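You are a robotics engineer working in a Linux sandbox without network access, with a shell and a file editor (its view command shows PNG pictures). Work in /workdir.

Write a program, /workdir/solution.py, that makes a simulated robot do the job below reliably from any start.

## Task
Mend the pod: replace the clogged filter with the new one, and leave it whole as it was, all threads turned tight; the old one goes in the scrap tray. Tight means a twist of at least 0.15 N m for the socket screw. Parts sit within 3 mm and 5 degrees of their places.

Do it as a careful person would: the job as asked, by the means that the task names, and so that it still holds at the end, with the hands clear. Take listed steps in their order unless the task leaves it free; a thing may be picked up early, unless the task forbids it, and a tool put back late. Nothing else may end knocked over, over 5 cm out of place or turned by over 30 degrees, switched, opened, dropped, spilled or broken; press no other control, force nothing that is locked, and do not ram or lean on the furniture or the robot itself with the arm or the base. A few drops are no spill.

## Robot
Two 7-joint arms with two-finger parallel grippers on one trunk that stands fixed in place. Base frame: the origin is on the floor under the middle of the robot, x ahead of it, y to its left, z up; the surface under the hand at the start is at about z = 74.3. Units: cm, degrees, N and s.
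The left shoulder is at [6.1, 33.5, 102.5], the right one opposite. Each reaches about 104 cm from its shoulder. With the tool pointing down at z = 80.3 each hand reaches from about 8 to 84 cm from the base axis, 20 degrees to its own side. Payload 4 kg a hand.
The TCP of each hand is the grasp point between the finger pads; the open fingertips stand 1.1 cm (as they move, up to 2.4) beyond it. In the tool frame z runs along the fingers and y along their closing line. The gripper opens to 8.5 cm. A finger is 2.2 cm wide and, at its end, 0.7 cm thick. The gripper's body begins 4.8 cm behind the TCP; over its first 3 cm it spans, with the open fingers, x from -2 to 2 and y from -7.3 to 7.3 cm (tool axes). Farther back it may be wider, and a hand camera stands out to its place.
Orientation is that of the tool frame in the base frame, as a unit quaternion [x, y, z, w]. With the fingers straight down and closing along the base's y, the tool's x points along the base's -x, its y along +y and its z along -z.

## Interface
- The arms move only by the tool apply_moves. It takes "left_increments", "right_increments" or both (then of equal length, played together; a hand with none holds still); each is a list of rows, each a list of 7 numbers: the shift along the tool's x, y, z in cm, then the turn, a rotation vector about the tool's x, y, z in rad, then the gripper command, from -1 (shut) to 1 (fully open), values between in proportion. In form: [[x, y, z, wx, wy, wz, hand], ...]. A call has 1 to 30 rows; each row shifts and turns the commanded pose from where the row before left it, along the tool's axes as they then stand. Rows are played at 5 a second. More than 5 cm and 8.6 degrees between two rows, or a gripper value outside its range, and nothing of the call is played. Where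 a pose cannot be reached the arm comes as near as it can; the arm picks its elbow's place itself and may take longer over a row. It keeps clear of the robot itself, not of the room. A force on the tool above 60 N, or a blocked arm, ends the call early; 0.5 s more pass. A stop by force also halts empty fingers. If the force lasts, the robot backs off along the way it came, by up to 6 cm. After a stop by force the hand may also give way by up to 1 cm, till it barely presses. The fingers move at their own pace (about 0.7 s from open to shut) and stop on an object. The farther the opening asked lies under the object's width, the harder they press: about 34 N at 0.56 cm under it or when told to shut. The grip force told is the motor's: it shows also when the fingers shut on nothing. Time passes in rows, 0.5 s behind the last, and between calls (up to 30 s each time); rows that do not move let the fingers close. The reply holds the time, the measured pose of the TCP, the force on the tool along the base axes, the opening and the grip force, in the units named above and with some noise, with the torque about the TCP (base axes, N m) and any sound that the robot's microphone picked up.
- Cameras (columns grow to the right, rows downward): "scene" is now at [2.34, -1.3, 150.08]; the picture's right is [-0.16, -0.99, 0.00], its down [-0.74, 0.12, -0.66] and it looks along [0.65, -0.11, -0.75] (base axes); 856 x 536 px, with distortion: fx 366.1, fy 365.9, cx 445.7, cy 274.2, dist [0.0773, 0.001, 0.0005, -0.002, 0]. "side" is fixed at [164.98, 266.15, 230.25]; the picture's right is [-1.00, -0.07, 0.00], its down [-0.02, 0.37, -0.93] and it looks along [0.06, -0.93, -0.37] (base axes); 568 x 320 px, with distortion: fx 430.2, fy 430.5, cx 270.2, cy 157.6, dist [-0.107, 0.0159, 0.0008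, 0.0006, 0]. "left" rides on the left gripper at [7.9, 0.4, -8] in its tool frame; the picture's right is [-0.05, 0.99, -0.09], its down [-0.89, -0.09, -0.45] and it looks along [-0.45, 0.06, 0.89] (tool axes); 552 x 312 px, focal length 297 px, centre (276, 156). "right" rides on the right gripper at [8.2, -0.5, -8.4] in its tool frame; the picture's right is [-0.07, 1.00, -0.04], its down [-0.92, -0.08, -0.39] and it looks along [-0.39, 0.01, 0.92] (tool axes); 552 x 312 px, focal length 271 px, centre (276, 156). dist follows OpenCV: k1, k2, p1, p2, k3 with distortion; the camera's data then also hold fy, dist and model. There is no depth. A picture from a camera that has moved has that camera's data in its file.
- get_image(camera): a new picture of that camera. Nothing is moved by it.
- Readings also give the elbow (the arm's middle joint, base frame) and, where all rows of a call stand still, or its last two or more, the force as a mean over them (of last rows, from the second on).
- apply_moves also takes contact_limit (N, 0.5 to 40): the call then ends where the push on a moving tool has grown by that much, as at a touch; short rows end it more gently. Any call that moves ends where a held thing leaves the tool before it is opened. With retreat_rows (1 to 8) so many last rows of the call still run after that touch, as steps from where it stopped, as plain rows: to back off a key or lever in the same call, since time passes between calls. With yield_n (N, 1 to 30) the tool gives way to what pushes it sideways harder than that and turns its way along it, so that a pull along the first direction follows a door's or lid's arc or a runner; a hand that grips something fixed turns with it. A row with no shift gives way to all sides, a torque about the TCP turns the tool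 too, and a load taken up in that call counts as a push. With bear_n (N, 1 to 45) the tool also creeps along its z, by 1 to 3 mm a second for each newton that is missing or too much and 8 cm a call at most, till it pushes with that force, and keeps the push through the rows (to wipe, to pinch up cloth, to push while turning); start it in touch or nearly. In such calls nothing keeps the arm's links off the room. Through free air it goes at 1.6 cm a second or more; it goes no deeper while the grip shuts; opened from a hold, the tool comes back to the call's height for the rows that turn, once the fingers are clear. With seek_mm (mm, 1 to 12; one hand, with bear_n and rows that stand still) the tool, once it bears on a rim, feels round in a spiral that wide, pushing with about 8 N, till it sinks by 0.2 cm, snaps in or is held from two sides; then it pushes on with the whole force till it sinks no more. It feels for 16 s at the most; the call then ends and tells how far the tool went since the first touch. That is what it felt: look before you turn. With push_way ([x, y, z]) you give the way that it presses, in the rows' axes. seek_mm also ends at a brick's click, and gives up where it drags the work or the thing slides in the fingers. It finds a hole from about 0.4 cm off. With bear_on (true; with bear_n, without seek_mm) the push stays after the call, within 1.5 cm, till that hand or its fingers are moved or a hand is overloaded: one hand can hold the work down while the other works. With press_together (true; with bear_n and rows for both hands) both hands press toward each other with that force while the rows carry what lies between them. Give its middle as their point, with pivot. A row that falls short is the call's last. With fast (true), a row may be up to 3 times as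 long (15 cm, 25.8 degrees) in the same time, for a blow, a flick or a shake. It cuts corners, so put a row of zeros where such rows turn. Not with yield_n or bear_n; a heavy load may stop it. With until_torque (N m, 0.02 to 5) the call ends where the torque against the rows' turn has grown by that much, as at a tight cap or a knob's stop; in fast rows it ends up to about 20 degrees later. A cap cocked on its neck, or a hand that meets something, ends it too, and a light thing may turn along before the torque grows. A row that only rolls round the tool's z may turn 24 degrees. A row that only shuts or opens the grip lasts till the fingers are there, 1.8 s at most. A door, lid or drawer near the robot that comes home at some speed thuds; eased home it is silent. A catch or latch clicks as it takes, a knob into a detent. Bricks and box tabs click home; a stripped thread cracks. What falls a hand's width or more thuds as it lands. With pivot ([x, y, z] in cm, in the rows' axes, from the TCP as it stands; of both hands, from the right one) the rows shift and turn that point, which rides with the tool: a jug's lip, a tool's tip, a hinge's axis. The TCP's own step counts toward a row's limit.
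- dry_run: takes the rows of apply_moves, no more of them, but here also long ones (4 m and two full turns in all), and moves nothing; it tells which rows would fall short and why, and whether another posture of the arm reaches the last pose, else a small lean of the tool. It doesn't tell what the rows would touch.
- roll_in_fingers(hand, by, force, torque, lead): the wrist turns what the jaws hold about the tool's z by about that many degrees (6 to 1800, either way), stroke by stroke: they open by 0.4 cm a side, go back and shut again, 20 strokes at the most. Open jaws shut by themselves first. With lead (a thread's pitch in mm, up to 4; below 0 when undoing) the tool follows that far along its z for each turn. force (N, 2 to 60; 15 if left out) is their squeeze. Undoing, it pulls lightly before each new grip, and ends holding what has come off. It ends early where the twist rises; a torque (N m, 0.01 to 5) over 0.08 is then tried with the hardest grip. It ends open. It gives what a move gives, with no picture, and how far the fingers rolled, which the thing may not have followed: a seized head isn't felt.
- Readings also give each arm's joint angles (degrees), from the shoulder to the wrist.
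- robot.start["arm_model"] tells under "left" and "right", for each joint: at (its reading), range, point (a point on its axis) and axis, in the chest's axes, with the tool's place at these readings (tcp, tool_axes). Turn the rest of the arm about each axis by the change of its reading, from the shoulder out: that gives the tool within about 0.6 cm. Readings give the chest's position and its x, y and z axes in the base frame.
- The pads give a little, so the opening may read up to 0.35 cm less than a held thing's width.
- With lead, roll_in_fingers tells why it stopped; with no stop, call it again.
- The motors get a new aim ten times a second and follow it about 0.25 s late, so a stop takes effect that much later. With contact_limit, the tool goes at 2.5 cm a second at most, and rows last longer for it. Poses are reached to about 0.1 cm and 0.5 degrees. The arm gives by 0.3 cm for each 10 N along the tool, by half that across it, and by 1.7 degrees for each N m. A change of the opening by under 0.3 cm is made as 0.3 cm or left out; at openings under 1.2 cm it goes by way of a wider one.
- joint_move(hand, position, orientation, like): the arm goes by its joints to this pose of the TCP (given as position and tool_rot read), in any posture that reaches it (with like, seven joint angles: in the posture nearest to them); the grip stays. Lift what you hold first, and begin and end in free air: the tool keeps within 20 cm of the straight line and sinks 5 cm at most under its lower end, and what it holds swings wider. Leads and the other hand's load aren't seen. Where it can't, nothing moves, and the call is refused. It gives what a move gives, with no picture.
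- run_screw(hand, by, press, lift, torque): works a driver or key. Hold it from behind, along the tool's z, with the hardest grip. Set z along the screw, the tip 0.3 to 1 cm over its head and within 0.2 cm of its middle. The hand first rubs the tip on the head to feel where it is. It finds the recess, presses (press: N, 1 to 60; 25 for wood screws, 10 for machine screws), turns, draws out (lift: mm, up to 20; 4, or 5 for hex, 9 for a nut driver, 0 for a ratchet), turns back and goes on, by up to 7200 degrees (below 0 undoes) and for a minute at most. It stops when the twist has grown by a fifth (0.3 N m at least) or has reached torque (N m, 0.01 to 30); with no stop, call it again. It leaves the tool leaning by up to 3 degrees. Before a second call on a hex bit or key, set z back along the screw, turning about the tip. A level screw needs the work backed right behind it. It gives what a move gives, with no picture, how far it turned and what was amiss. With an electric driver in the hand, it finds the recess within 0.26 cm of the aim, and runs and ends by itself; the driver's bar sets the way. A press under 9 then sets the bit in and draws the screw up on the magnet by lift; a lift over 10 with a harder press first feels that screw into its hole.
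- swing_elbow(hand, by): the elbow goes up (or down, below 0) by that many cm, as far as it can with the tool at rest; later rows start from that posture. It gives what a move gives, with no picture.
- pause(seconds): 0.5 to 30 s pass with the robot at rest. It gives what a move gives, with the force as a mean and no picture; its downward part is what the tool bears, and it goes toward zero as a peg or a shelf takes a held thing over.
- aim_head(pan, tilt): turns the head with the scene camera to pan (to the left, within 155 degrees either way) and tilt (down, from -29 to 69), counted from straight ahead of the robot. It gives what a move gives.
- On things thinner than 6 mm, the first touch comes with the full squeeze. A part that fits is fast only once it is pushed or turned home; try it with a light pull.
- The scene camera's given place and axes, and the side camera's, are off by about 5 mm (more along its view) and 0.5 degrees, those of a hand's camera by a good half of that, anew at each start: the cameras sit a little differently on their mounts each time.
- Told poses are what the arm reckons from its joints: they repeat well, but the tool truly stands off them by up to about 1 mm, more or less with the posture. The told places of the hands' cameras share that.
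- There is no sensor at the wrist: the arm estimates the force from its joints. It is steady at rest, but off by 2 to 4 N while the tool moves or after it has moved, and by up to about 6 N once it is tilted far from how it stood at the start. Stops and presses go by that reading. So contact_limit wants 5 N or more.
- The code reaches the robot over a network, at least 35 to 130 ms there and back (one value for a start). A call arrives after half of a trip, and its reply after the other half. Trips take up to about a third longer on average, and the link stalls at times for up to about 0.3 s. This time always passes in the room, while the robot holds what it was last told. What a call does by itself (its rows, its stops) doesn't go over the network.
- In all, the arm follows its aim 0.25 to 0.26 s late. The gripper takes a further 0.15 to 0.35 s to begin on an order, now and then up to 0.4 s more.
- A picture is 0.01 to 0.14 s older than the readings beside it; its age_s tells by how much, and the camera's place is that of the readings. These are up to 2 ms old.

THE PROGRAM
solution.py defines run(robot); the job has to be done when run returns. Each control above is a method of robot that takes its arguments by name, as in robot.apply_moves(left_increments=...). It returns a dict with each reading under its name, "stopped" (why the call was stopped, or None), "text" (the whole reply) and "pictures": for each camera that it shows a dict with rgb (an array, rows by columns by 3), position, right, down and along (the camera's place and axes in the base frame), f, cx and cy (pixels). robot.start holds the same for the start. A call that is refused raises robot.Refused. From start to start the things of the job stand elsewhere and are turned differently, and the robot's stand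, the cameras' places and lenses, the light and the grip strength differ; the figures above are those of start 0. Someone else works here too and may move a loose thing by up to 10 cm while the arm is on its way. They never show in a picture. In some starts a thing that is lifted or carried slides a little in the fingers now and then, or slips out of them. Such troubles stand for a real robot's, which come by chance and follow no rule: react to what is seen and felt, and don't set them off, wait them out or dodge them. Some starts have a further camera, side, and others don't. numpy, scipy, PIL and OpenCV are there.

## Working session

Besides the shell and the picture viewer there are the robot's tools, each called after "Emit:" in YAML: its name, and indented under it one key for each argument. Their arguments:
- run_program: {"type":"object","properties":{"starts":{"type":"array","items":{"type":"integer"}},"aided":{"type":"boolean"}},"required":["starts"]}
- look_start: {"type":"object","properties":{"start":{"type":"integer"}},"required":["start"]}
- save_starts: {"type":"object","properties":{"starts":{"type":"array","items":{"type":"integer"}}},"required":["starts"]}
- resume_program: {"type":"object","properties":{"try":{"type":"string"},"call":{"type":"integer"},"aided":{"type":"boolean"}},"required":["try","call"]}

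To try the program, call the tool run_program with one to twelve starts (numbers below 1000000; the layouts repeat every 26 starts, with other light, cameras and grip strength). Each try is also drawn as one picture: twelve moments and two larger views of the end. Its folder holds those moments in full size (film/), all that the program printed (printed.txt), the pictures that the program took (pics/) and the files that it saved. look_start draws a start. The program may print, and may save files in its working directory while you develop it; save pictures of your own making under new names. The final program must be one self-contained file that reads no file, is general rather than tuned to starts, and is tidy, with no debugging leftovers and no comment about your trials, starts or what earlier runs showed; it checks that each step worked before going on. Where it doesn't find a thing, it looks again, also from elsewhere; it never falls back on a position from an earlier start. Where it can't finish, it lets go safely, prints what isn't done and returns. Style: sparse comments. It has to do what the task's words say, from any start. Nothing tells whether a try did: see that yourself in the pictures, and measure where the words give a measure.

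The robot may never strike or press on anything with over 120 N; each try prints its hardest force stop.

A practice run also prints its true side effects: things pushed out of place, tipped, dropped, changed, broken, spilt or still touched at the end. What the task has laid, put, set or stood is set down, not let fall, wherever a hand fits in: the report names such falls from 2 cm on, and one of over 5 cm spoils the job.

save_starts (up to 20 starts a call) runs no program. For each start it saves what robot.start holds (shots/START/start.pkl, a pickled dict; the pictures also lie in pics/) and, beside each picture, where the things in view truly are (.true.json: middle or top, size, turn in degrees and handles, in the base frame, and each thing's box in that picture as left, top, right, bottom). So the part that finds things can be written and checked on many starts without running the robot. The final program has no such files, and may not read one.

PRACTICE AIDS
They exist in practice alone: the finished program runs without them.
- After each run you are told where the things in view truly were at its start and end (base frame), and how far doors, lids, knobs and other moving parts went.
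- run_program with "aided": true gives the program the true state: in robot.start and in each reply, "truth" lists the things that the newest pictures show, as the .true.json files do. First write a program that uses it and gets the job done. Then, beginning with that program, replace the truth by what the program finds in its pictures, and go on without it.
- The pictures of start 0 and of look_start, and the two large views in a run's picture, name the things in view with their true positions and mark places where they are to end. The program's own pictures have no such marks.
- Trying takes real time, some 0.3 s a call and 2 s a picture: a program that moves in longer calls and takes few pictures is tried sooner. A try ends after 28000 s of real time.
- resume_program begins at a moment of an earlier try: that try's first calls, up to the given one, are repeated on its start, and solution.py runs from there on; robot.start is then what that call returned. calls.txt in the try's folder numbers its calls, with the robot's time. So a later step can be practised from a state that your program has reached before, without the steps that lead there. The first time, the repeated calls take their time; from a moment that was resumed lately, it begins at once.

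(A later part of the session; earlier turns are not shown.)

```bash
cd /workdir && cat src/e_bench.py; ls runs | tail -5; ls runs/045*; cat ed.py build.py
```

```text
from d_arm import *
# ---------------------------------------------------------------- what stands where

FAINT, LIKELY, SURE = 0.25, 0.33, 0.42  # the matches that are worth a closer look, worth a try, and count as seen
NOTHING = 0.0, None


def best_of(scored):
    return max(scored, key=lambda pair: pair[0], default=NOTHING)


def best_few(scored, count):
    return sorted(scored, key=lambda pair: -pair[0])[:count]


def likeness(views, tints, shape, pose):
    """How well the views show the shape, by its edges and its colour.

    A screw's edges are faint, so it also has to stand out, and its head has to be brighter than its shank.
    """
    core, has_colour, scores = carry(pose, shape.core), False, []
    for view, tinted in zip(views, tints):
        shown = core[view.sees(core)]
        has_colour |= len(shown) > 0 and (sample(tinted, view.project(shown)) > 0.3).mean() > 0.3
        scores.append(view.match(shape, pose) + (view.salience(shape, pose) / 2 - 0.08 if shape is SCREW else 0))
    score = np.average(sorted(scores), weights=[0.3] + [1] * (len(views) - 1))
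    if shape is SCREW and abs(pose[2, 2]) < 0.9:
        head, shank = carry(pose, drum(0.7, 1.5, 1.9)), carry(pose, drum(0.4, 0.4, 0.8))
        score -= 0.25 * max(0, 0.35 - np.mean([view.contrast(head, shank) for view in views]))
    return score * (1 if has_colour else 0.35)


def chart(points):
    return (points[..., :2] + (0, 80)) * 5


@cache
def attitudes(is_round):
    spins = [0] if is_round else range(0, 180, 15)
    return [turn(Z * yaw) @ tipped(tilt, spin) for tilt in range(15, 180, 15)
            for yaw in np.arange(0, 360, 15 / np.sin(np.radians(tilt))) for spin in spins]


def let_down(views, relief, shape, attitude, spots, blur):
    """The best match, and its pose, of the shape over one of the spots, whose z tells its height over the relief."""
    pose = attitude @ shift(*-shape.middle)
    points = carry(pose, shape.corners[::len(shape.corners) // 40 + 1])
    points = np.r_[points, carry(pose, shape.points[::len(shape.points) // 40 + 1])]
    places = spots + (sample(relief, chart(spots[:, None] + points))[..., 0] - points[:, 2]).max(1)[:, None] * Z
    centre = np.median(places, 0)
    scores = sum(view.scores(shape, shift(*centre) @ pose, places - centre, blur, 10000) for view in views)
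    return scores.max(), shift(*places[scores.argmax()]) @ pose


class Bench:
    """The table and the things on it, as far as the pictures have shown them."""

    def __init__(self):
        self.table = 74.3  # the nominal height, until the pod has been measured
        self.pod = Thing("pod", CLOSED_POD, green)
        self.rack = Thing("rack", RACK, grey_green)
        self.leaflet = Thing("leaflet", None, white)
        self.tray = Thing("scrap tray", None, scarlet)
        self.key = Thing("hex key", KEY, yellow, KEY_GRIPS,
                         [tipped(tilt, spin) for tilt in (90, 135) for spin in ACROSS] + [tipped(180)])
        self.key.rests[0] = shift(z=KEY_FLOOR)
        self.plate = Thing("suction plate", PLATE, green, PLATE_GRIPS,
                           [tipped(90, spin) for spin in ALONG] + [tipped(180)],
                           [(tipped(42 if spin in ALONG else 67, spin), tipped(0, spin)) for spin in ALONG + ACROSS])
        self.valve = Thing("touch valve", VALVE, brown, VALVE_GRIPS, [tipped(49), tipped(90), tipped(125)])
        self.old, self.new = (Thing(name, FILTER, tint, FILTER_GRIPS, [tipped(90), tipped(180)])
                              for name, tint in (("clogged filter", brown), ("new filter", white)))
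        self.screws = [Thing("socket screw", SCREW, steel, SCREW_GRIPS, [tipped(76), tipped(90), tipped(180)],
                             [(tipped(125), tipped(76))]) for _ in range(2)]
        self.things = [self.pod, self.rack, self.leaflet, self.tray, self.key, self.plate, self.valve, self.old,
                       self.new, *self.screws]
        self.overview = self.bare = None

    def obstacles(self, but=None):
        return [(thing.shape, thing.pose) for thing in self.things if thing.pose is not None and thing is not but]

    def covers(self, points, margin=0):
        """Whether the points lie in the work area around the pod."""
        if self.pod.pose is None:
            return within_reach(points)
        return (abs(carry(inv(self.pod.pose), points)[..., :2]) + margin < (35, 62)).all(-1)

    def room(self, shape, pose, but=None, most=0.5):
        height = carry(pose, shape.corners)[:, 2].min() - self.table
        return min(gap(shape, pose, self.obstacles(but), most), height) if height > -0.3 else height

    def clearing(self, thing, pose):
        """How far the thing has to rise from this pose to be free of all others."""
        return next((z for z in np.arange(0.4, 8, 0.2) if self.room(thing.shape, shift(z=z) @ pose, thing) > 0.3), 8)

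    def register(self, view):
        """Shifts the view's camera so that the pod or the rack, whichever is under the key, shows where it is."""
        shape, pose = min((CLOSED_POD, self.pod.pose), (RACK, self.rack.pose),
                          key=lambda base: norm(place_of(base[1] - self.key.pose)))
        view.screens = view.hands + [(KEY, self.key.pose)]
        seen = fit([view], shape, pose, (0.2, 0.2, 0.03, 0, 0, 0), view.camera, 5)
        note("reg", view.match(shape, seen), place_of(seen - pose))  #DEV
        view.camera = pose @ inv(seen) @ view.camera
        view.screens = view.hands + self.obstacles(but=self.key)

    def tinted(self, view, thing):
        view.screens = view.hands + self.obstacles(but=thing)
        return thing.tint(*view.hues(self.table).transpose(2, 0, 1)).astype(np.float32)

    def settle(self, view, tinted, thing, pose, reach):
        """Fits a thing that rests on a level face. Returns how surely it is there, and its pose."""
        pose = fit([view], thing.shape, pose, (1, 1, 0, 0, 0, 0 if thing.spins(pose) else 8), reach=reach)
        return likeness([view], [tinted], thing.shape, pose), pose

    def follow(self, view, thing):
        """Looks for the thing close to where it should be and updates its pose. Returns whether it is there."""
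        tinted = self.tinted(view, thing)
        if thing is self.key and tilt_of(thing.pose) < 10:
            fits = [fit([view], KEY, thing.pose @ turn(lean), (0.01, 0.01, 0, 1, 1, 8), reach=9) for lean in grid(2, 2)]
            score, pose = best_of((view.match(KEY, pose), pose) for pose in fits)
        else:
            slid = view.slide(thing.shape, thing.pose, grid(1.5, 1.5 / view.scale(thing.pose)), 1)[1]
            score, pose = best_of(self.settle(view, tinted, thing, guess, 5) for guess in (thing.pose, slid))
        note("follow", thing.name, score, step_of(inv(thing.pose) @ pose), show=(view, thing, pose))  #DEV
        is_there = score > (SURE if tilt_of(pose) < 10 else FAINT / 2)
        if is_there:
            thing.pose = pose
        return is_there

    def blobs(self, view, tinted):
        """The patches of tinted pixels that no known thing accounts for, each as its pixels."""
        mask = cv2.medianBlur(tinted.astype(np.uint8), 3)
        for shape, pose in view.screens:
            for solid in shape.solids:
                covered = view.silhouette(carry(pose, solid))
                if (covered & tinted).sum() > 0.25 * covered.sum():
                    mask &= 1 - cv2.dilate(covered, np.ones((5, 5), np.uint8))
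        pixels = np.argwhere(mask)[:, ::-1]
        mask[tuple(pixels[~self.covers(view.on_level(pixels, self.table))].T[::-1])] = 0
        _, labels, measures, _ = cv2.connectedComponentsWithStats(cv2.medianBlur(mask, 3))
        largest = 1 + np.argsort(-measures[1:, cv2.CC_STAT_AREA])[:10]
        return [np.argwhere(labels == label)[:, ::-1] for label in largest]

    def spot(self, view, thing):
        """The best match of the thing anywhere on the table in this picture, and its pose."""
        tinted, shape, found, middles = self.tinted(view, thing), thing.shape, [], []
        blobs = [blob for level in (0.6, 1.0, 0.35) for blob in self.blobs(view, tinted > level)]
        if thing is self.tray:
            return next(filter(None, (self.outline_tray(view, blob) for blob in blobs)), NOTHING)
        for blob in blobs:
            middle = blob.mean(0)
            size = shape.size * view.scale(shift(*view.on_level(middle, self.table + shape.middle[2] / 2)[0]))
            if not 0.02 < len(blob) / size ** 2 < 1 or any(norm(middle - other) < size / 10 for other in middles):
                continue
            middles.append(middle)
            for rest in thing.rests:
                centre = view.on_level(middle, self.table + carry(rest, shape.middle)[2])[0]
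                yaws = [0] if thing.spins(rest) else range(-90, 270 if thing.is_round else 90, 10)
                poses = [upright(centre, yaw) @ shift(*-carry(rest, shape.middle)) @ rest for yaw in yaws]
                offsets = grid(1 + shape.size / 8, shape.size / 40)
                guesses = best_few((view.slide(shape, pose, offsets, size / 80) for pose in poses), 3)
                found += [self.settle(view, tinted, thing, pose, 2 + size / 30) for _, pose in guesses]
        others = [] if thing in (self.key, self.rack) else self.obstacles(but=thing)
        found = [(score - 0.1 * (abs(pose[2, 2]) < 0.9), pose) for score, pose in found
                 if gap(shape, pose, others) > -0.3]
        note("spot", thing.name, len(middles), sorted({round(f[0], 2) for f in found})[-3:], show=(view, thing, best_of(found)[1]))  #DEV
        return best_of(found)

    def notice(self, view, thing):
        """Sets the thing's pose if the picture shows it. Returns whether it does."""
        score, pose = self.spot(view, thing)
        if score > SURE:
            thing.found_at(pose)
        return score > SURE

    def bases(self, thing):
        """What the thing could lie on or against. Smaller things give way to it."""
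        return [(shape, pose) for shape, pose in self.obstacles(but=thing) if shape.size > 0.9 * thing.shape.size]

    def relief(self, thing):
        """The heights of the table and the thing's bases, as a chart."""
        heights = np.full((800, 600), self.table, np.float32)
        solids = [carry(pose, solid) for shape, pose in self.bases(thing) if shape is not self.leaflet.shape
                  for solid in shape.solids]
        for corners in sorted(solids, key=lambda corners: corners[:, 2].max()):
            cv2.fillConvexPoly(heights, cv2.convexHull(chart(corners).round().astype(np.int32)), corners[:, 2].max())
        return cv2.erode(heights, np.ones((3, 3)))

    def oddness(self, thing, pose, relief):
        """How unlikely a lost thing is there: buried, in its twin's place, in the air, off balance or upside down."""
        shape, corners, middle = thing.shape, carry(pose, thing.shape.corners), carry(pose, thing.shape.middle)
        twins = [(shape, other.pose) for other in self.things if other.shape is shape and other.pose is not None]
        heights = corners[:, 2] - sample(relief, chart(corners))[:, 0]
        props = np.r_[corners[heights < 0.5], contacts(shape, pose, self.obstacles(), 0.4)]
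        room = min(gap(shape, pose, self.bases(thing)), corners[:, 2].min() - self.table)
        is_buried = np.quantile(heights, 0.7) < 0.4 or room < -min(0.7, shape.size / 5) and not thing.near_seat(middle)
        if is_buried or gap(shape, pose, twins) < -0.2 or not len(props):
            return np.inf
        overhang = -((props - middle) @ circle(2, 0).T).max(0).min()
        errors = sum(norm(carry(pose - other, [shape.middle, 0 * Z])) < shape.size / 3 for other in thing.mirages)
        return 0.1 * (overhang > 0.15 * shape.size) + 0.08 * (thing.is_round and pose[2, 2] < -0.9) + 0.07 * errors

    def locate(self, views, thing, point):
        """Finds the thing near a point in views from several sides, however it lies and on whatever."""
        shape, relief = thing.shape, self.relief(thing)
        tints, open_views = [self.tinted(view, thing) for view in views], []
        for view in views:
            view.discount_screens()
            open_views.append(copy(view))
            open_views[-1].screens = view.hands
        pixels = shape.size * views[0].scale(shift(*point))
        step = max(0.14, shape.size / 35)

        def guesses(attitudes, spots, count):
            blur = 0.5 + pixels / 70
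            return best_few((let_down(open_views, relief, shape, each, spots, blur) for each in attitudes), count)

        def judged(pose, is_level):
            freedom = (1, 1, 0, 0, 0, 0 if thing.spins(pose) else 8) if is_level else (1, 1, 1, 8, 8, 8)
            pose = fit(views, shape, pose, freedom, shift(*carry(pose, shape.middle)), 2 + pixels / 25)
            score = likeness(views, tints, shape, pose) + 0.04 * is_level - self.oddness(thing, pose, relief)
            return max(score, 0.0), pose

        spots = grid(12, step) + point * (1, 1, 0)
        tops = spots + (sample(relief, chart(spots.reshape(-1, int(len(spots) ** 0.5), 3))).reshape(-1, 1) + 1) * Z
        spread, shown = np.ones((int(pixels / 3), int(pixels / 3))), 0
        for view, tinted in zip(views, tints):
            columns, rows = view.project(tops).clip(0, view.size - 1).astype(int).T
            shown += cv2.dilate(cv2.medianBlur(tinted, 3), spread)[rows, columns] > 0.4
        spots = spots[shown > 1]
        tiles = np.unique((spots - point)[:, :2] // (2.5 + shape.size / 2), axis=0, return_inverse=True)[1].ravel()
        level = [turn(Z * yaw) @ turn(turn_of(rest)) for rest in thing.rests
                 for yaw in ([0] if thing.spins(rest) else range(0, 360 if thing.is_round else 180, 12))]
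        rough = best_few((guess for tile in set(tiles) for guess in guesses(level, spots[tiles == tile], 3)), 15)
        starts = thing.seats + [thing.last_seen] * (thing.last_seen is not None) + [pose for _, pose in rough]
        found = [judged(pose, is_level) for pose in starts for is_level in (True, False)]
        places = []
        for _, pose in best_few((pair for pair in found if pair[0] > FAINT), 10) + rough:
            middle = carry(pose, shape.middle) * (1, 1, 0)
            if best_of(found)[0] > 0.7 or len(places) == 3:
                break
            if all(norm(middle - place) > shape.size / 2 for place in places):
                places.append(middle)
                for sunk in (0, 0.5, 1.0) if thing.is_round and thing.near_seat(middle) else [0]:
                    askew = guesses(attitudes(thing.is_round), grid(shape.size / 4, step) + middle - sunk * Z, 12)
                    found += [judged(pose, False) for _, pose in askew]
        note("locate", thing.name, len(spots), len(places), sorted({round(f[0], 2) for f in found})[-4:], views=views, bench=self, point=point, show=(views[0], thing, best_of(found)[1]))  #DEV
        return best_of(found)

    def shows_stem(self, view):
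        """Whether the valve's brass stem shows against the dark pad of the closed pod."""
        red, blue, _ = view.hues(self.table).astype(np.float32).transpose(2, 0, 1)
        stem, pad = (sample(red - blue, view.project(carry(self.pod.pose, points + POD_TOP * Z)))
                     for points in (grid(0.3, 0.1) + 0.2 * Z, circle(2, 0)))
        note("stem", np.quantile(stem, 0.8) - np.median(pad))  #DEV
        return np.quantile(stem, 0.8) - np.median(pad) > 0.15

    def outline_tray(self, view, blob):
        hull = cv2.convexHull(blob.astype(np.int32))[:, 0]
        foot, rim = (view.on_level(hull, self.table + z)[:, :2].astype(np.float32) for z in (0.6, 2.9))
        area, outline = cv2.intersectConvexConvex(cv2.convexHull(foot), cv2.convexHull(rim))
        if area < 90:
            return None
        centre, sides, yaw = cv2.minAreaRect(outline)
        note("tray", centre, sides, yaw, area / np.prod(sides))  #DEV
        if min(sides) < 9 or max(sides) > 16 or area < 0.85 * np.prod(sides):
            return None
        x, y = np.array(sides) / 2
        walls = [wall * [side, side, 1] for side in (-1, 1)
                 for wall in (block(0.15, y, 0, 3.1) + (x - 0.15) * X, block(x, 0.15, 0, 3.1) + (y - 0.15) * Y)]
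        self.tray.shape = Shape([block(x, y, 0, TRAY_FLOOR)] + walls)
        return 1.0, upright((*centre, self.table), yaw)

    def survey(self, view):
        """Notes from a wide view where the table is bare and where the leaflet's board leans."""
        self.overview = view
        blobs = self.blobs(view, self.tinted(view, self.leaflet) > 0.45)
        self.bare = cv2.medianBlur(is_table(*view.hues(self.table).transpose(2, 0, 1)).astype(np.uint8), 5)
        feet = []
        for blob in blobs:
            lowest = blob[::-1][np.unique(blob[::-1, 0], return_index=True)[1]]
            spots = view.on_level(lowest, self.table)
            for yaw in np.arange(-40, 40, 0.5):
                frame = upright(place_of(self.pod.pose), yaw)
                behind, along = carry(inv(frame), spots).T[:2]
                lines = (abs(behind[:, None] - behind) < 0.4) & (behind > 5) & (behind < 30) & (abs(along) < 40)
                line = lines[lines.sum(1).argmax()]
                if line.sum() > 15 * view.scale(frame):
                    unseen = max(0, LEAFLET_WIDTH - np.ptp(along[line]))
                    ends = along[line].min() - unseen, along[line].max() + unseen
                    feet.append((line.sum(), (frame @ shift(behind[line].mean()), ends)))
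        if feet:
            self.leaflet.pose, ends = best_of(feet)[1]
            self.leaflet.shape = Shape([np.array([(x, y, z) for x, z in ((0, 0), (19, 0), (17, 28)) for y in ends])])

    def free_places(self, thing, near, count=3):
        """Level poses on the bare table, near a point and apart from each other, with room for thing and fingers."""
        size, places = thing.shape.size, []
        room = Shape([drum(size, 0, 3)], spacing=2)
        spots = grid(60, 2) + (60, 0, self.table)
        for spot in sorted(spots[self.covers(spots, 8)], key=lambda spot: norm(spot - near)):
            if len(places) < count and all(norm(spot - place_of(place)) > 9 for place in places):
                around = spot + np.concatenate([circle(k * (size + 5), 0) for k in (0.2, 0.4, 0.6, 0.8, 1)])
                bare = sample(self.bare, self.overview.project(around)).all()
                if bare and gap(room, shift(*spot), self.obstacles(but=thing)) > 4.5:
                    places.append(upright(spot, yaw_of(self.pod.pose)))
        return places

    def stopovers(self, thing, near):
        """Costs and poses at which the thing can be left for a while, each with the pose in which it then rests."""
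        berths = [] if thing.berth is None else [thing.berth @ turn(Z * yaw) for yaw in AROUND]
        yield from ((0, berth, berth) for berth in berths)
        rests = [(3, rest, rest) for rest in thing.rests[thing is self.key:]] + [(5, *pair) for pair in thing.tumbles]
        for place, (cost, before, after) in product(self.free_places(thing, near), rests):
            for yaw in [0] if thing.spins(before) else (0, 30, -30, 60, -60, 90, -90, 135, -135, 180):
                yield cost, place @ turn(Z * yaw) @ before, place @ turn(Z * yaw) @ after
045_start5223
045_start5224
045_start5225
045_start7803
045_start7810
runs/045_start5216:
calls.txt
film
film.png
pics
printed.txt
solution.py

runs/045_start5217:
calls.txt
film
film.png
pics
printed.txt
solution.py

runs/045_start5218:
calls.txt
film
film.png
pics
printed.txt
solution.py

runs/045_start5219:
calls.txt
film
film.png
pics
printed.txt
solution.py

runs/045_start5220:
calls.txt
film
film.png
pics
printed.txt
solution.py

runs/045_start5221:
calls.txt
film
film.png
pics
printed.txt
solution.py

runs/045_start5222:
calls.txt
film
film.png
pics
printed.txt
solution.py

runs/045_start5223:
calls.txt
film
film.png
pics
printed.txt
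solution.py

runs/045_start5224:
calls.txt
film
film.png
pics
printed.txt
solution.py

runs/045_start5225:
calls.txt
film
film.png
pics
printed.txt
solution.py

runs/045_start7803:
calls.txt
film
film.png
pics
printed.txt
solution.py

runs/045_start7810:
calls.txt
film
film.png
pics
printed.txt
solution.py
def sub(f,a,b):
    import glob
    f=glob.glob(f'/workdir/src/{f}_*.py')[0]; s=open(f).read(); assert s.count(a)==1,(f,s.count(a),a[:60]); open(f,'w').write(s.replace(a,b))
def span(f,a,z,b):
    """replace from the start of a up to (not including) z"""
    import glob
    f=glob.glob(f'/workdir/src/{f}_*.py')[0]; s=open(f).read(); assert s.count(a)==1,(f,s.count(a),a[:60]); i=s.index(a); j=s.index(z,i+1) if z else len(s); open(f,'w').write(s[:i]+b+s[j:])
import glob,re,sys
final='final' in sys.argv
out=''
for f in sorted(glob.glob('/workdir/src/[a-h]_*.py')):
    s=re.sub(r'^from [a-h]_\w+ import \*\n','',open(f).read(),flags=re.M)
    out+=('\n\n' if out else '')+s
if final: out=''.join(l for l in out.splitlines(True) if '#DEV' not in l)
else:
    out+='\n\n'+open('/workdir/src/z_dev.py').read()
    for a in sys.argv[1:]: out+='\n'+open(a).read()
open('/workdir/solution.py','w').write(out)
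print(len(out.splitlines()),'lines')
```

```bash
cd /workdir && cat runs/045_start5216/printed.txt | head -50; wc -l runs/045_start5216/calls.txt; ls runs/045_start5216/pics | tail -80 | tr '\n' ' '; echo; sed -n 1,5p runs/045_start5216/calls.txt; cat runs/045_start5217/printed.txt | head -30; cat src/z_dev.py
```

```text
Trying again: the key has shifted in the fingers.
Trying again: the suction plate slipped out of the fingers.
Trying again: the socket screw slipped out of the fingers.
Trying again: the socket screw is not where it should be.
Trying again: the socket screw does not come away.
Trying again: the socket screw does not come away.
Trying again: the socket screw does not come away.
Trying again: the socket screw does not come away.
Trying again: the socket screw does not come away.
Trying again: the socket screw does not come away.
Trying again: the socket screw does not come away.
Trying again: the socket screw does not come away.
Trying again: the socket screw does not come away.
Stopped: the socket screw does not come away. Not done: put in the second screw; tighten the screws and put the key back.
805 runs/045_start5216/calls.txt
589_left.json 589_left.png 598_left.json 598_left.png 601_left.json 601_left.png 604_left.json 604_left.png 607_left.json 607_left.png 610_left.json 610_left.png 619_left.json 619_left.png 622_left.json 622_left.png 624_left.json 624_left.png 626_left.json 626_left.png 634_right.json 634_right.png 636_right.json 636_right.png 638_right.json 638_right.png 641_left.json 641_left.png 645_left.json 645_left.png 648_left.json 648_left.png 666_left.json 666_left.png 669_left.json 669_left.png 672_left.json 672_left.png 690_left.json 690_left.png 693_left.json 693_left.png 696_left.json 696_left.png 715_left.json 715_left.png 718_left.json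 718_left.png 721_left.json 721_left.png 739_left.json 739_left.png 742_left.json 742_left.png 745_left.json 745_left.png 764_left.json 764_left.png 767_left.json 767_left.png 770_left.json 770_left.png 788_left.json 788_left.png 791_left.json 791_left.png 794_left.json 794_left.png 813_left.json 813_left.png 816_left.json 816_left.png 819_left.json 819_left.png 837_left.json 837_left.png 840_left.json 840_left.png 843_left.json 843_left.png 
1 1.0 s apply_moves
2 8.5 s joint_move
3 9.5 s apply_moves
4 17.9 s joint_move
5 19.3 s aim_head
Trying again: the key has shifted in the fingers.
Trying again: the key could not be turned.
Trying again: the key could not be turned.
Trying again: the socket screw does not show in the fingers.
Trying again: the fingers did not close on the socket screw.
The pod is mended.
import pickle, sys, time, builtins
np.set_printoptions(suppress=True, precision=2, linewidth=200)
D = dict(robot=None, log=None, t=0, n=0, truth=[], shot=0)
def fmt(a):
    if isinstance(a, (float, np.floating)): return f"{a:.2f}"
    if isinstance(a, (list, tuple)): return "[" + " ".join(map(fmt, a)) + "]"
    if isinstance(a, np.ndarray): return fmt(a.tolist())
    return str(a)
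class Spy:
    def __init__(s, r): s.r = r; s.start = r.start; s.Refused = r.Refused
    def __getattr__(s, k):
        if k.startswith('__'): raise AttributeError(k)
        def f(**kw):
            out = getattr(s.r, k)(**kw); D['n'] += 1; D['t'] = out.get('t', D['t'])
            if k == 'get_image':
                D['truth'] = out.get('truth') or []
                builtins.print(D['n'], D['t'], *[f"| {t['name'].split()[-2][:3]}{t['name'].split()[-1][:3]} {fmt(t['centre'])} y{t['yaw']} t{t.get('tilt')}" for t in D['truth'] if 'centre' in t], file=D['tru'])
            return out
        return f
    def __getstate__(s): return {}
def dev_start(robot):
    D['log'] = open('log.txt', 'w', buffering=1); D['trace'] = open('trace.txt', 'w', buffering=1); D['tru'] = open('truth.txt', 'w', buffering=1); D['t0'] = time.process_time()
    return Spy(robot)
def dev_end(job): print('t', D['t'], 'calls', D['n'], 'cpu', round(time.process_time() - D['t0']))
def print(*a):
    builtins.print(*a)
    if D['log']: builtins.print('PRINT', D['n'], *a, file=D['log'])
MID = {'hex key': 5.7, 'suction plate': 1.65, 'touch valve': 1.4, 'clogged filter': 1.5, 'new filter': 1.5, 'socket screw': 1.05, 'scrap tray': 1.5, 'pod': 7.85}
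def versus(thing, pose):
    if pose is None or thing.name not in MID: return ''
    c = carry(pose, MID[thing.name] * Z); name = 'suction plate' if thing.name == 'pod' else thing.name
    T = [t for t in D['truth'] if t['name'].endswith(name) and 'centre' in t]
    if not T: return f' at {fmt(c)} tilt {tilt_of(pose):.1f}'
    t = min(T, key=lambda t: norm(c - t['centre']))
    return f" ERR {fmt(c - t['centre'])} yaw {yaw_of(pose):.1f}/{t['yaw'] + 90} tilt {tilt_of(pose):.1f}/{t['tilt']}"
def packed(view):
    v = copy(view); v.image = None; v.grains = {}; v.speck_maps = {}; v.rgb = cv2.imencode('.png', view.rgb)[1]
    plain = lambda L: [(sh.__dict__, p) for sh, p in L]
    v.screens, v.hands = plain(view.screens), plain(view.hands)
    return v.__dict__
def note(*a, show=None, truth=None, job=None, views=(), bench=None, point=None):
    s = ' '.join(map(fmt, a))
    if show:
        view, thing, pose = show; s += versus(thing, pose)
        if D['log']:
            D['shot'] += 1; s += f" #{D['shot']}"
            more = dict(views=[packed(v) for v in views], point=point, table=bench.table, index=bench.things.index(thing), things=[(t.shape and t.shape.__dict__, t.pose, t.last_seen, t.seats, t.berth) for t in bench.things]) if bench else {}
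            pickle.dump(dict(view=packed(view), name=thing.name, shape=thing.shape.__dict__, pose=pose, was=thing.pose, truth=D['truth'], text=s, **more), open(f"s{D['shot']:03}.pkl", 'wb'))
    if truth: s += versus(*truth)
    builtins.print(D['n'], D['t'], s, file=D['log'] or sys.stdout)
def trace(arm, options):
    r = arm.link.reply
    ex = [x for x in r['text'].split('\n') if not x.startswith(('t:', 'left_', 'right_', 'chest', 'head', 'left joints', 'right joints', 'stops so far'))]
    builtins.print(D['n'], D['t'], sys._getframe(2).f_code.co_name, sys._getframe(3).f_code.co_name, arm.side[0], fmt(place_of(arm.pose)), 'd', fmt(place_of(arm.pose) - place_of(arm.aim)), fmt(turn_of(arm.pose @ inv(arm.aim))), 'F', arm.read('contact_force'), arm.read('ft_torque')[2], 'w', arm.read('gripper_width'), arm.read('gripper_force'), [round(q) for q in arm.read('joint angles')], ex or '', file=D['trace'])
    if ex: note('reply', sys._getframe(2).f_code.co_name, [x[:150] for x in ex])
```

```bash
cd /workdir && cat mont.py; sed -n 545,640p runs/045_start5216/calls.txt | tr '\n' ';'; echo; cat runs/045_start5216/pics/610_left.json; cat ev.sh; cat lint.py
```

```text
import sys,cv2,numpy as np
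# mont.py out cols scale files...
out,cols,sc=sys.argv[1],int(sys.argv[2]),float(sys.argv[3])
ims=[]
for f in sys.argv[4:]:
    crop=None
    if ':' in f: f,c=f.split(':'); crop=list(map(int,c.split(',')))
    im=cv2.imread(f)
    if crop: im=im[crop[1]:crop[3],crop[0]:crop[2]]
    im=cv2.resize(im,None,fx=sc,fy=sc,interpolation=cv2.INTER_CUBIC if sc>1 else cv2.INTER_AREA)
    if 'leaf' in f: im=np.ascontiguousarray(im[::-1,::-1])
    cv2.putText(im,f.replace('runs/','').replace('pics/','')[-34:-4],(4,14),0,0.45,(0,255,255),1); ims.append(im)
h=max(i.shape[0] for i in ims); w=max(i.shape[1] for i in ims)
W=np.zeros((h*((len(ims)+cols-1)//cols),w*cols,3),np.uint8)
for k,i in enumerate(ims): W[k//cols*h:k//cols*h+i.shape[0],k%cols*w:k%cols*w+i.shape[1]]=i
cv2.imwrite('/workdir/pics/'+out+'.png',W)
545 903.7 s apply_moves;546 905.1 s apply_moves;547 906.2 s apply_moves;548 906.3 s get_image;549 910.4 s apply_moves;550 910.5 s get_image;551 911.3 s apply_moves;552 913.0 s apply_moves;553 913.1 s get_image;554 914.0 s apply_moves;555 916.1 s apply_moves;556 916.1 s get_image;557 917.7 s apply_moves;558 921.9 s apply_moves;559 922.0 s get_image;560 923.6 s apply_moves;561 924.4 s apply_moves;562 925.1 s apply_moves;563 925.9 s apply_moves;564 926.7 s apply_moves;565 927.5 s apply_moves;566 928.9 s apply_moves;567 930.0 s apply_moves;568 930.1 s get_image;569 932.3 s apply_moves;570 936.3 s apply_moves;571 936.3 s get_image;572 937.9 s apply_moves;573 938.0 s get_image;574 940.9 s apply_moves;575 941.1 s get_image;576 976.0 s apply_moves;577 982.5 s apply_moves;578 984.3 s apply_moves;579 986.8 s apply_moves;580 988.4 s apply_moves;581 992.0 s apply_moves;582 992.0 s get_image;583 993.6 s apply_moves;584 993.7 s get_image;585 995.4 s apply_moves;586 995.4 s get_image;587 1021.3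 s apply_moves;588 1027.1 s apply_moves;589 1027.1 s get_image;590 1028.0 s apply_moves;591 1029.7 s apply_moves;592 1029.8 s get_image;593 1030.6 s apply_moves;594 1032.2 s apply_moves;595 1032.2 s get_image;596 1033.6 s apply_moves;597 1034.3 s apply_moves;598 1035.1 s apply_moves;599 1036.5 s apply_moves;600 1037.3 s apply_moves;601 1038.0 s apply_moves;602 1039.5 s apply_moves;603 1040.3 s apply_moves;604 1041.1 s apply_moves;605 1042.0 s apply_moves;606 1042.8 s apply_moves;607 1043.5 s apply_moves;608 1044.3 s apply_moves;609 1045.8 s apply_moves;610 1047.0 s apply_moves;611 1049.1 s apply_moves;612 1051.5 s apply_moves;613 1051.5 s get_image;614 1052.3 s apply_moves;615 1054.1 s apply_moves;616 1054.2 s get_image;617 1055.0 s apply_moves;618 1057.1 s apply_moves;619 1057.1 s get_image;620 1058.5 s apply_moves;621 1059.2 s apply_moves;622 1060.0 s apply_moves;623 1061.5 s apply_moves;624 1062.2 s apply_moves;625 1063.0 s apply_moves;626 1064.4 s apply_moves;627 1065.2 s apply_moves;628 1065.9 s apply_moves;629 1066.9 s apply_moves;630 1067.6 s apply_moves;631 1068.4 s apply_moves;632 1069.2 s apply_moves;633 1070.5 s apply_moves;634 1071.7 s apply_moves;635 1073.8 s apply_moves;636 1076.0 s apply_moves;637 1076.1 s get_image;638 1076.9 s apply_moves;639 1078.7 s apply_moves;640 1078.7 s get_image;
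{"position": [66.8, -5.13, 94.17], "right": [-0.9807, 0.1941, -0.0223], "down": [0.1734, 0.9174, 0.3582], "along": [0.09, 0.3474, -0.9333], "f": 327.6, "cx": 276.0, "cy": 156.0, "age_s": 0.046}#!/bin/bash
# ev.sh run start from to : main events only
awk -v a=$3 -v b=$4 '{n=($1=="PRINT")?$2:$1} n>=a&&n<=b' /workdir/runs/$(printf %03d $1)_start$2/log.txt | grep -E "${5:-PRINT|INJECT| locate | plan | drag | put | reply |SLID}" | sed -E 's/^([0-9]+) [0-9.]+ /\1 /; s/(socket|touch|suction|hex|Trying again: the) //; s/([0-9]{2})\.[0-9]+/\1/g; s/([^0-9])0\.([0-9])/\1.\2/g; s/ yaw [^ ]+//; s/locate (\w+) [0-9]+ [0-9] \[([^]]* )?([^] ]+)\]/loc \1 \3/' | cut -c1-${W:-150}
import ast,re,collections
s=open('solution.py').read(); T=ast.parse(s)
print('long',[i+1 for i,l in enumerate(s.splitlines()) if len(l)>120])
w=collections.Counter(re.findall(r'\w+',re.sub(r'""".*?"""|#[^\n]*','',s,flags=re.S)))
names={n.name for n in ast.walk(T) if isinstance(n,(ast.FunctionDef,ast.ClassDef))}|{n.id for n in ast.walk(T) if isinstance(n,ast.Name) and isinstance(n.ctx,ast.Store)}|{n.attr for n in ast.walk(T) if isinstance(n,ast.Attribute) and isinstance(n.ctx,ast.Store)}|{a.asname or a.name for n in ast.walk(T) if isinstance(n,(ast.Import,ast.ImportFrom)) for a in n.names}
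print('once',[n for n in names if w[n]<2])
for f in ast.walk(T):
    if isinstance(f,ast.FunctionDef):
        st={n.id for n in ast.walk(f) if isinstance(n,ast.Name) and isinstance(n.ctx,ast.Store)}|{a.arg for a in f.args.args}; ld={n.id for n in ast.walk(f) if isinstance(n,ast.Name) and isinstance(n.ctx,ast.Load)}
        if st-ld-{'_','self','red','blue','light'}: print('unused',f.name,st-ld-{'_','self'})
print('dev',re.findall(r'note\(|trace\(|dev_|truth|open\(|pickle',s))
```

```bash
cd /workdir && P=runs/045_start5216/pics; python3 mont.py m1 3 1 $P/607_left.png $P/610_left.png $P/619_left.png $P/622_left.png $P/626_left.png $P/636_right.png $P/641_left.png $P/645_left.png $P/648_left.png $P/666_left.png $P/669_left.png $P/843_left.png
```

```text
(no output)
```

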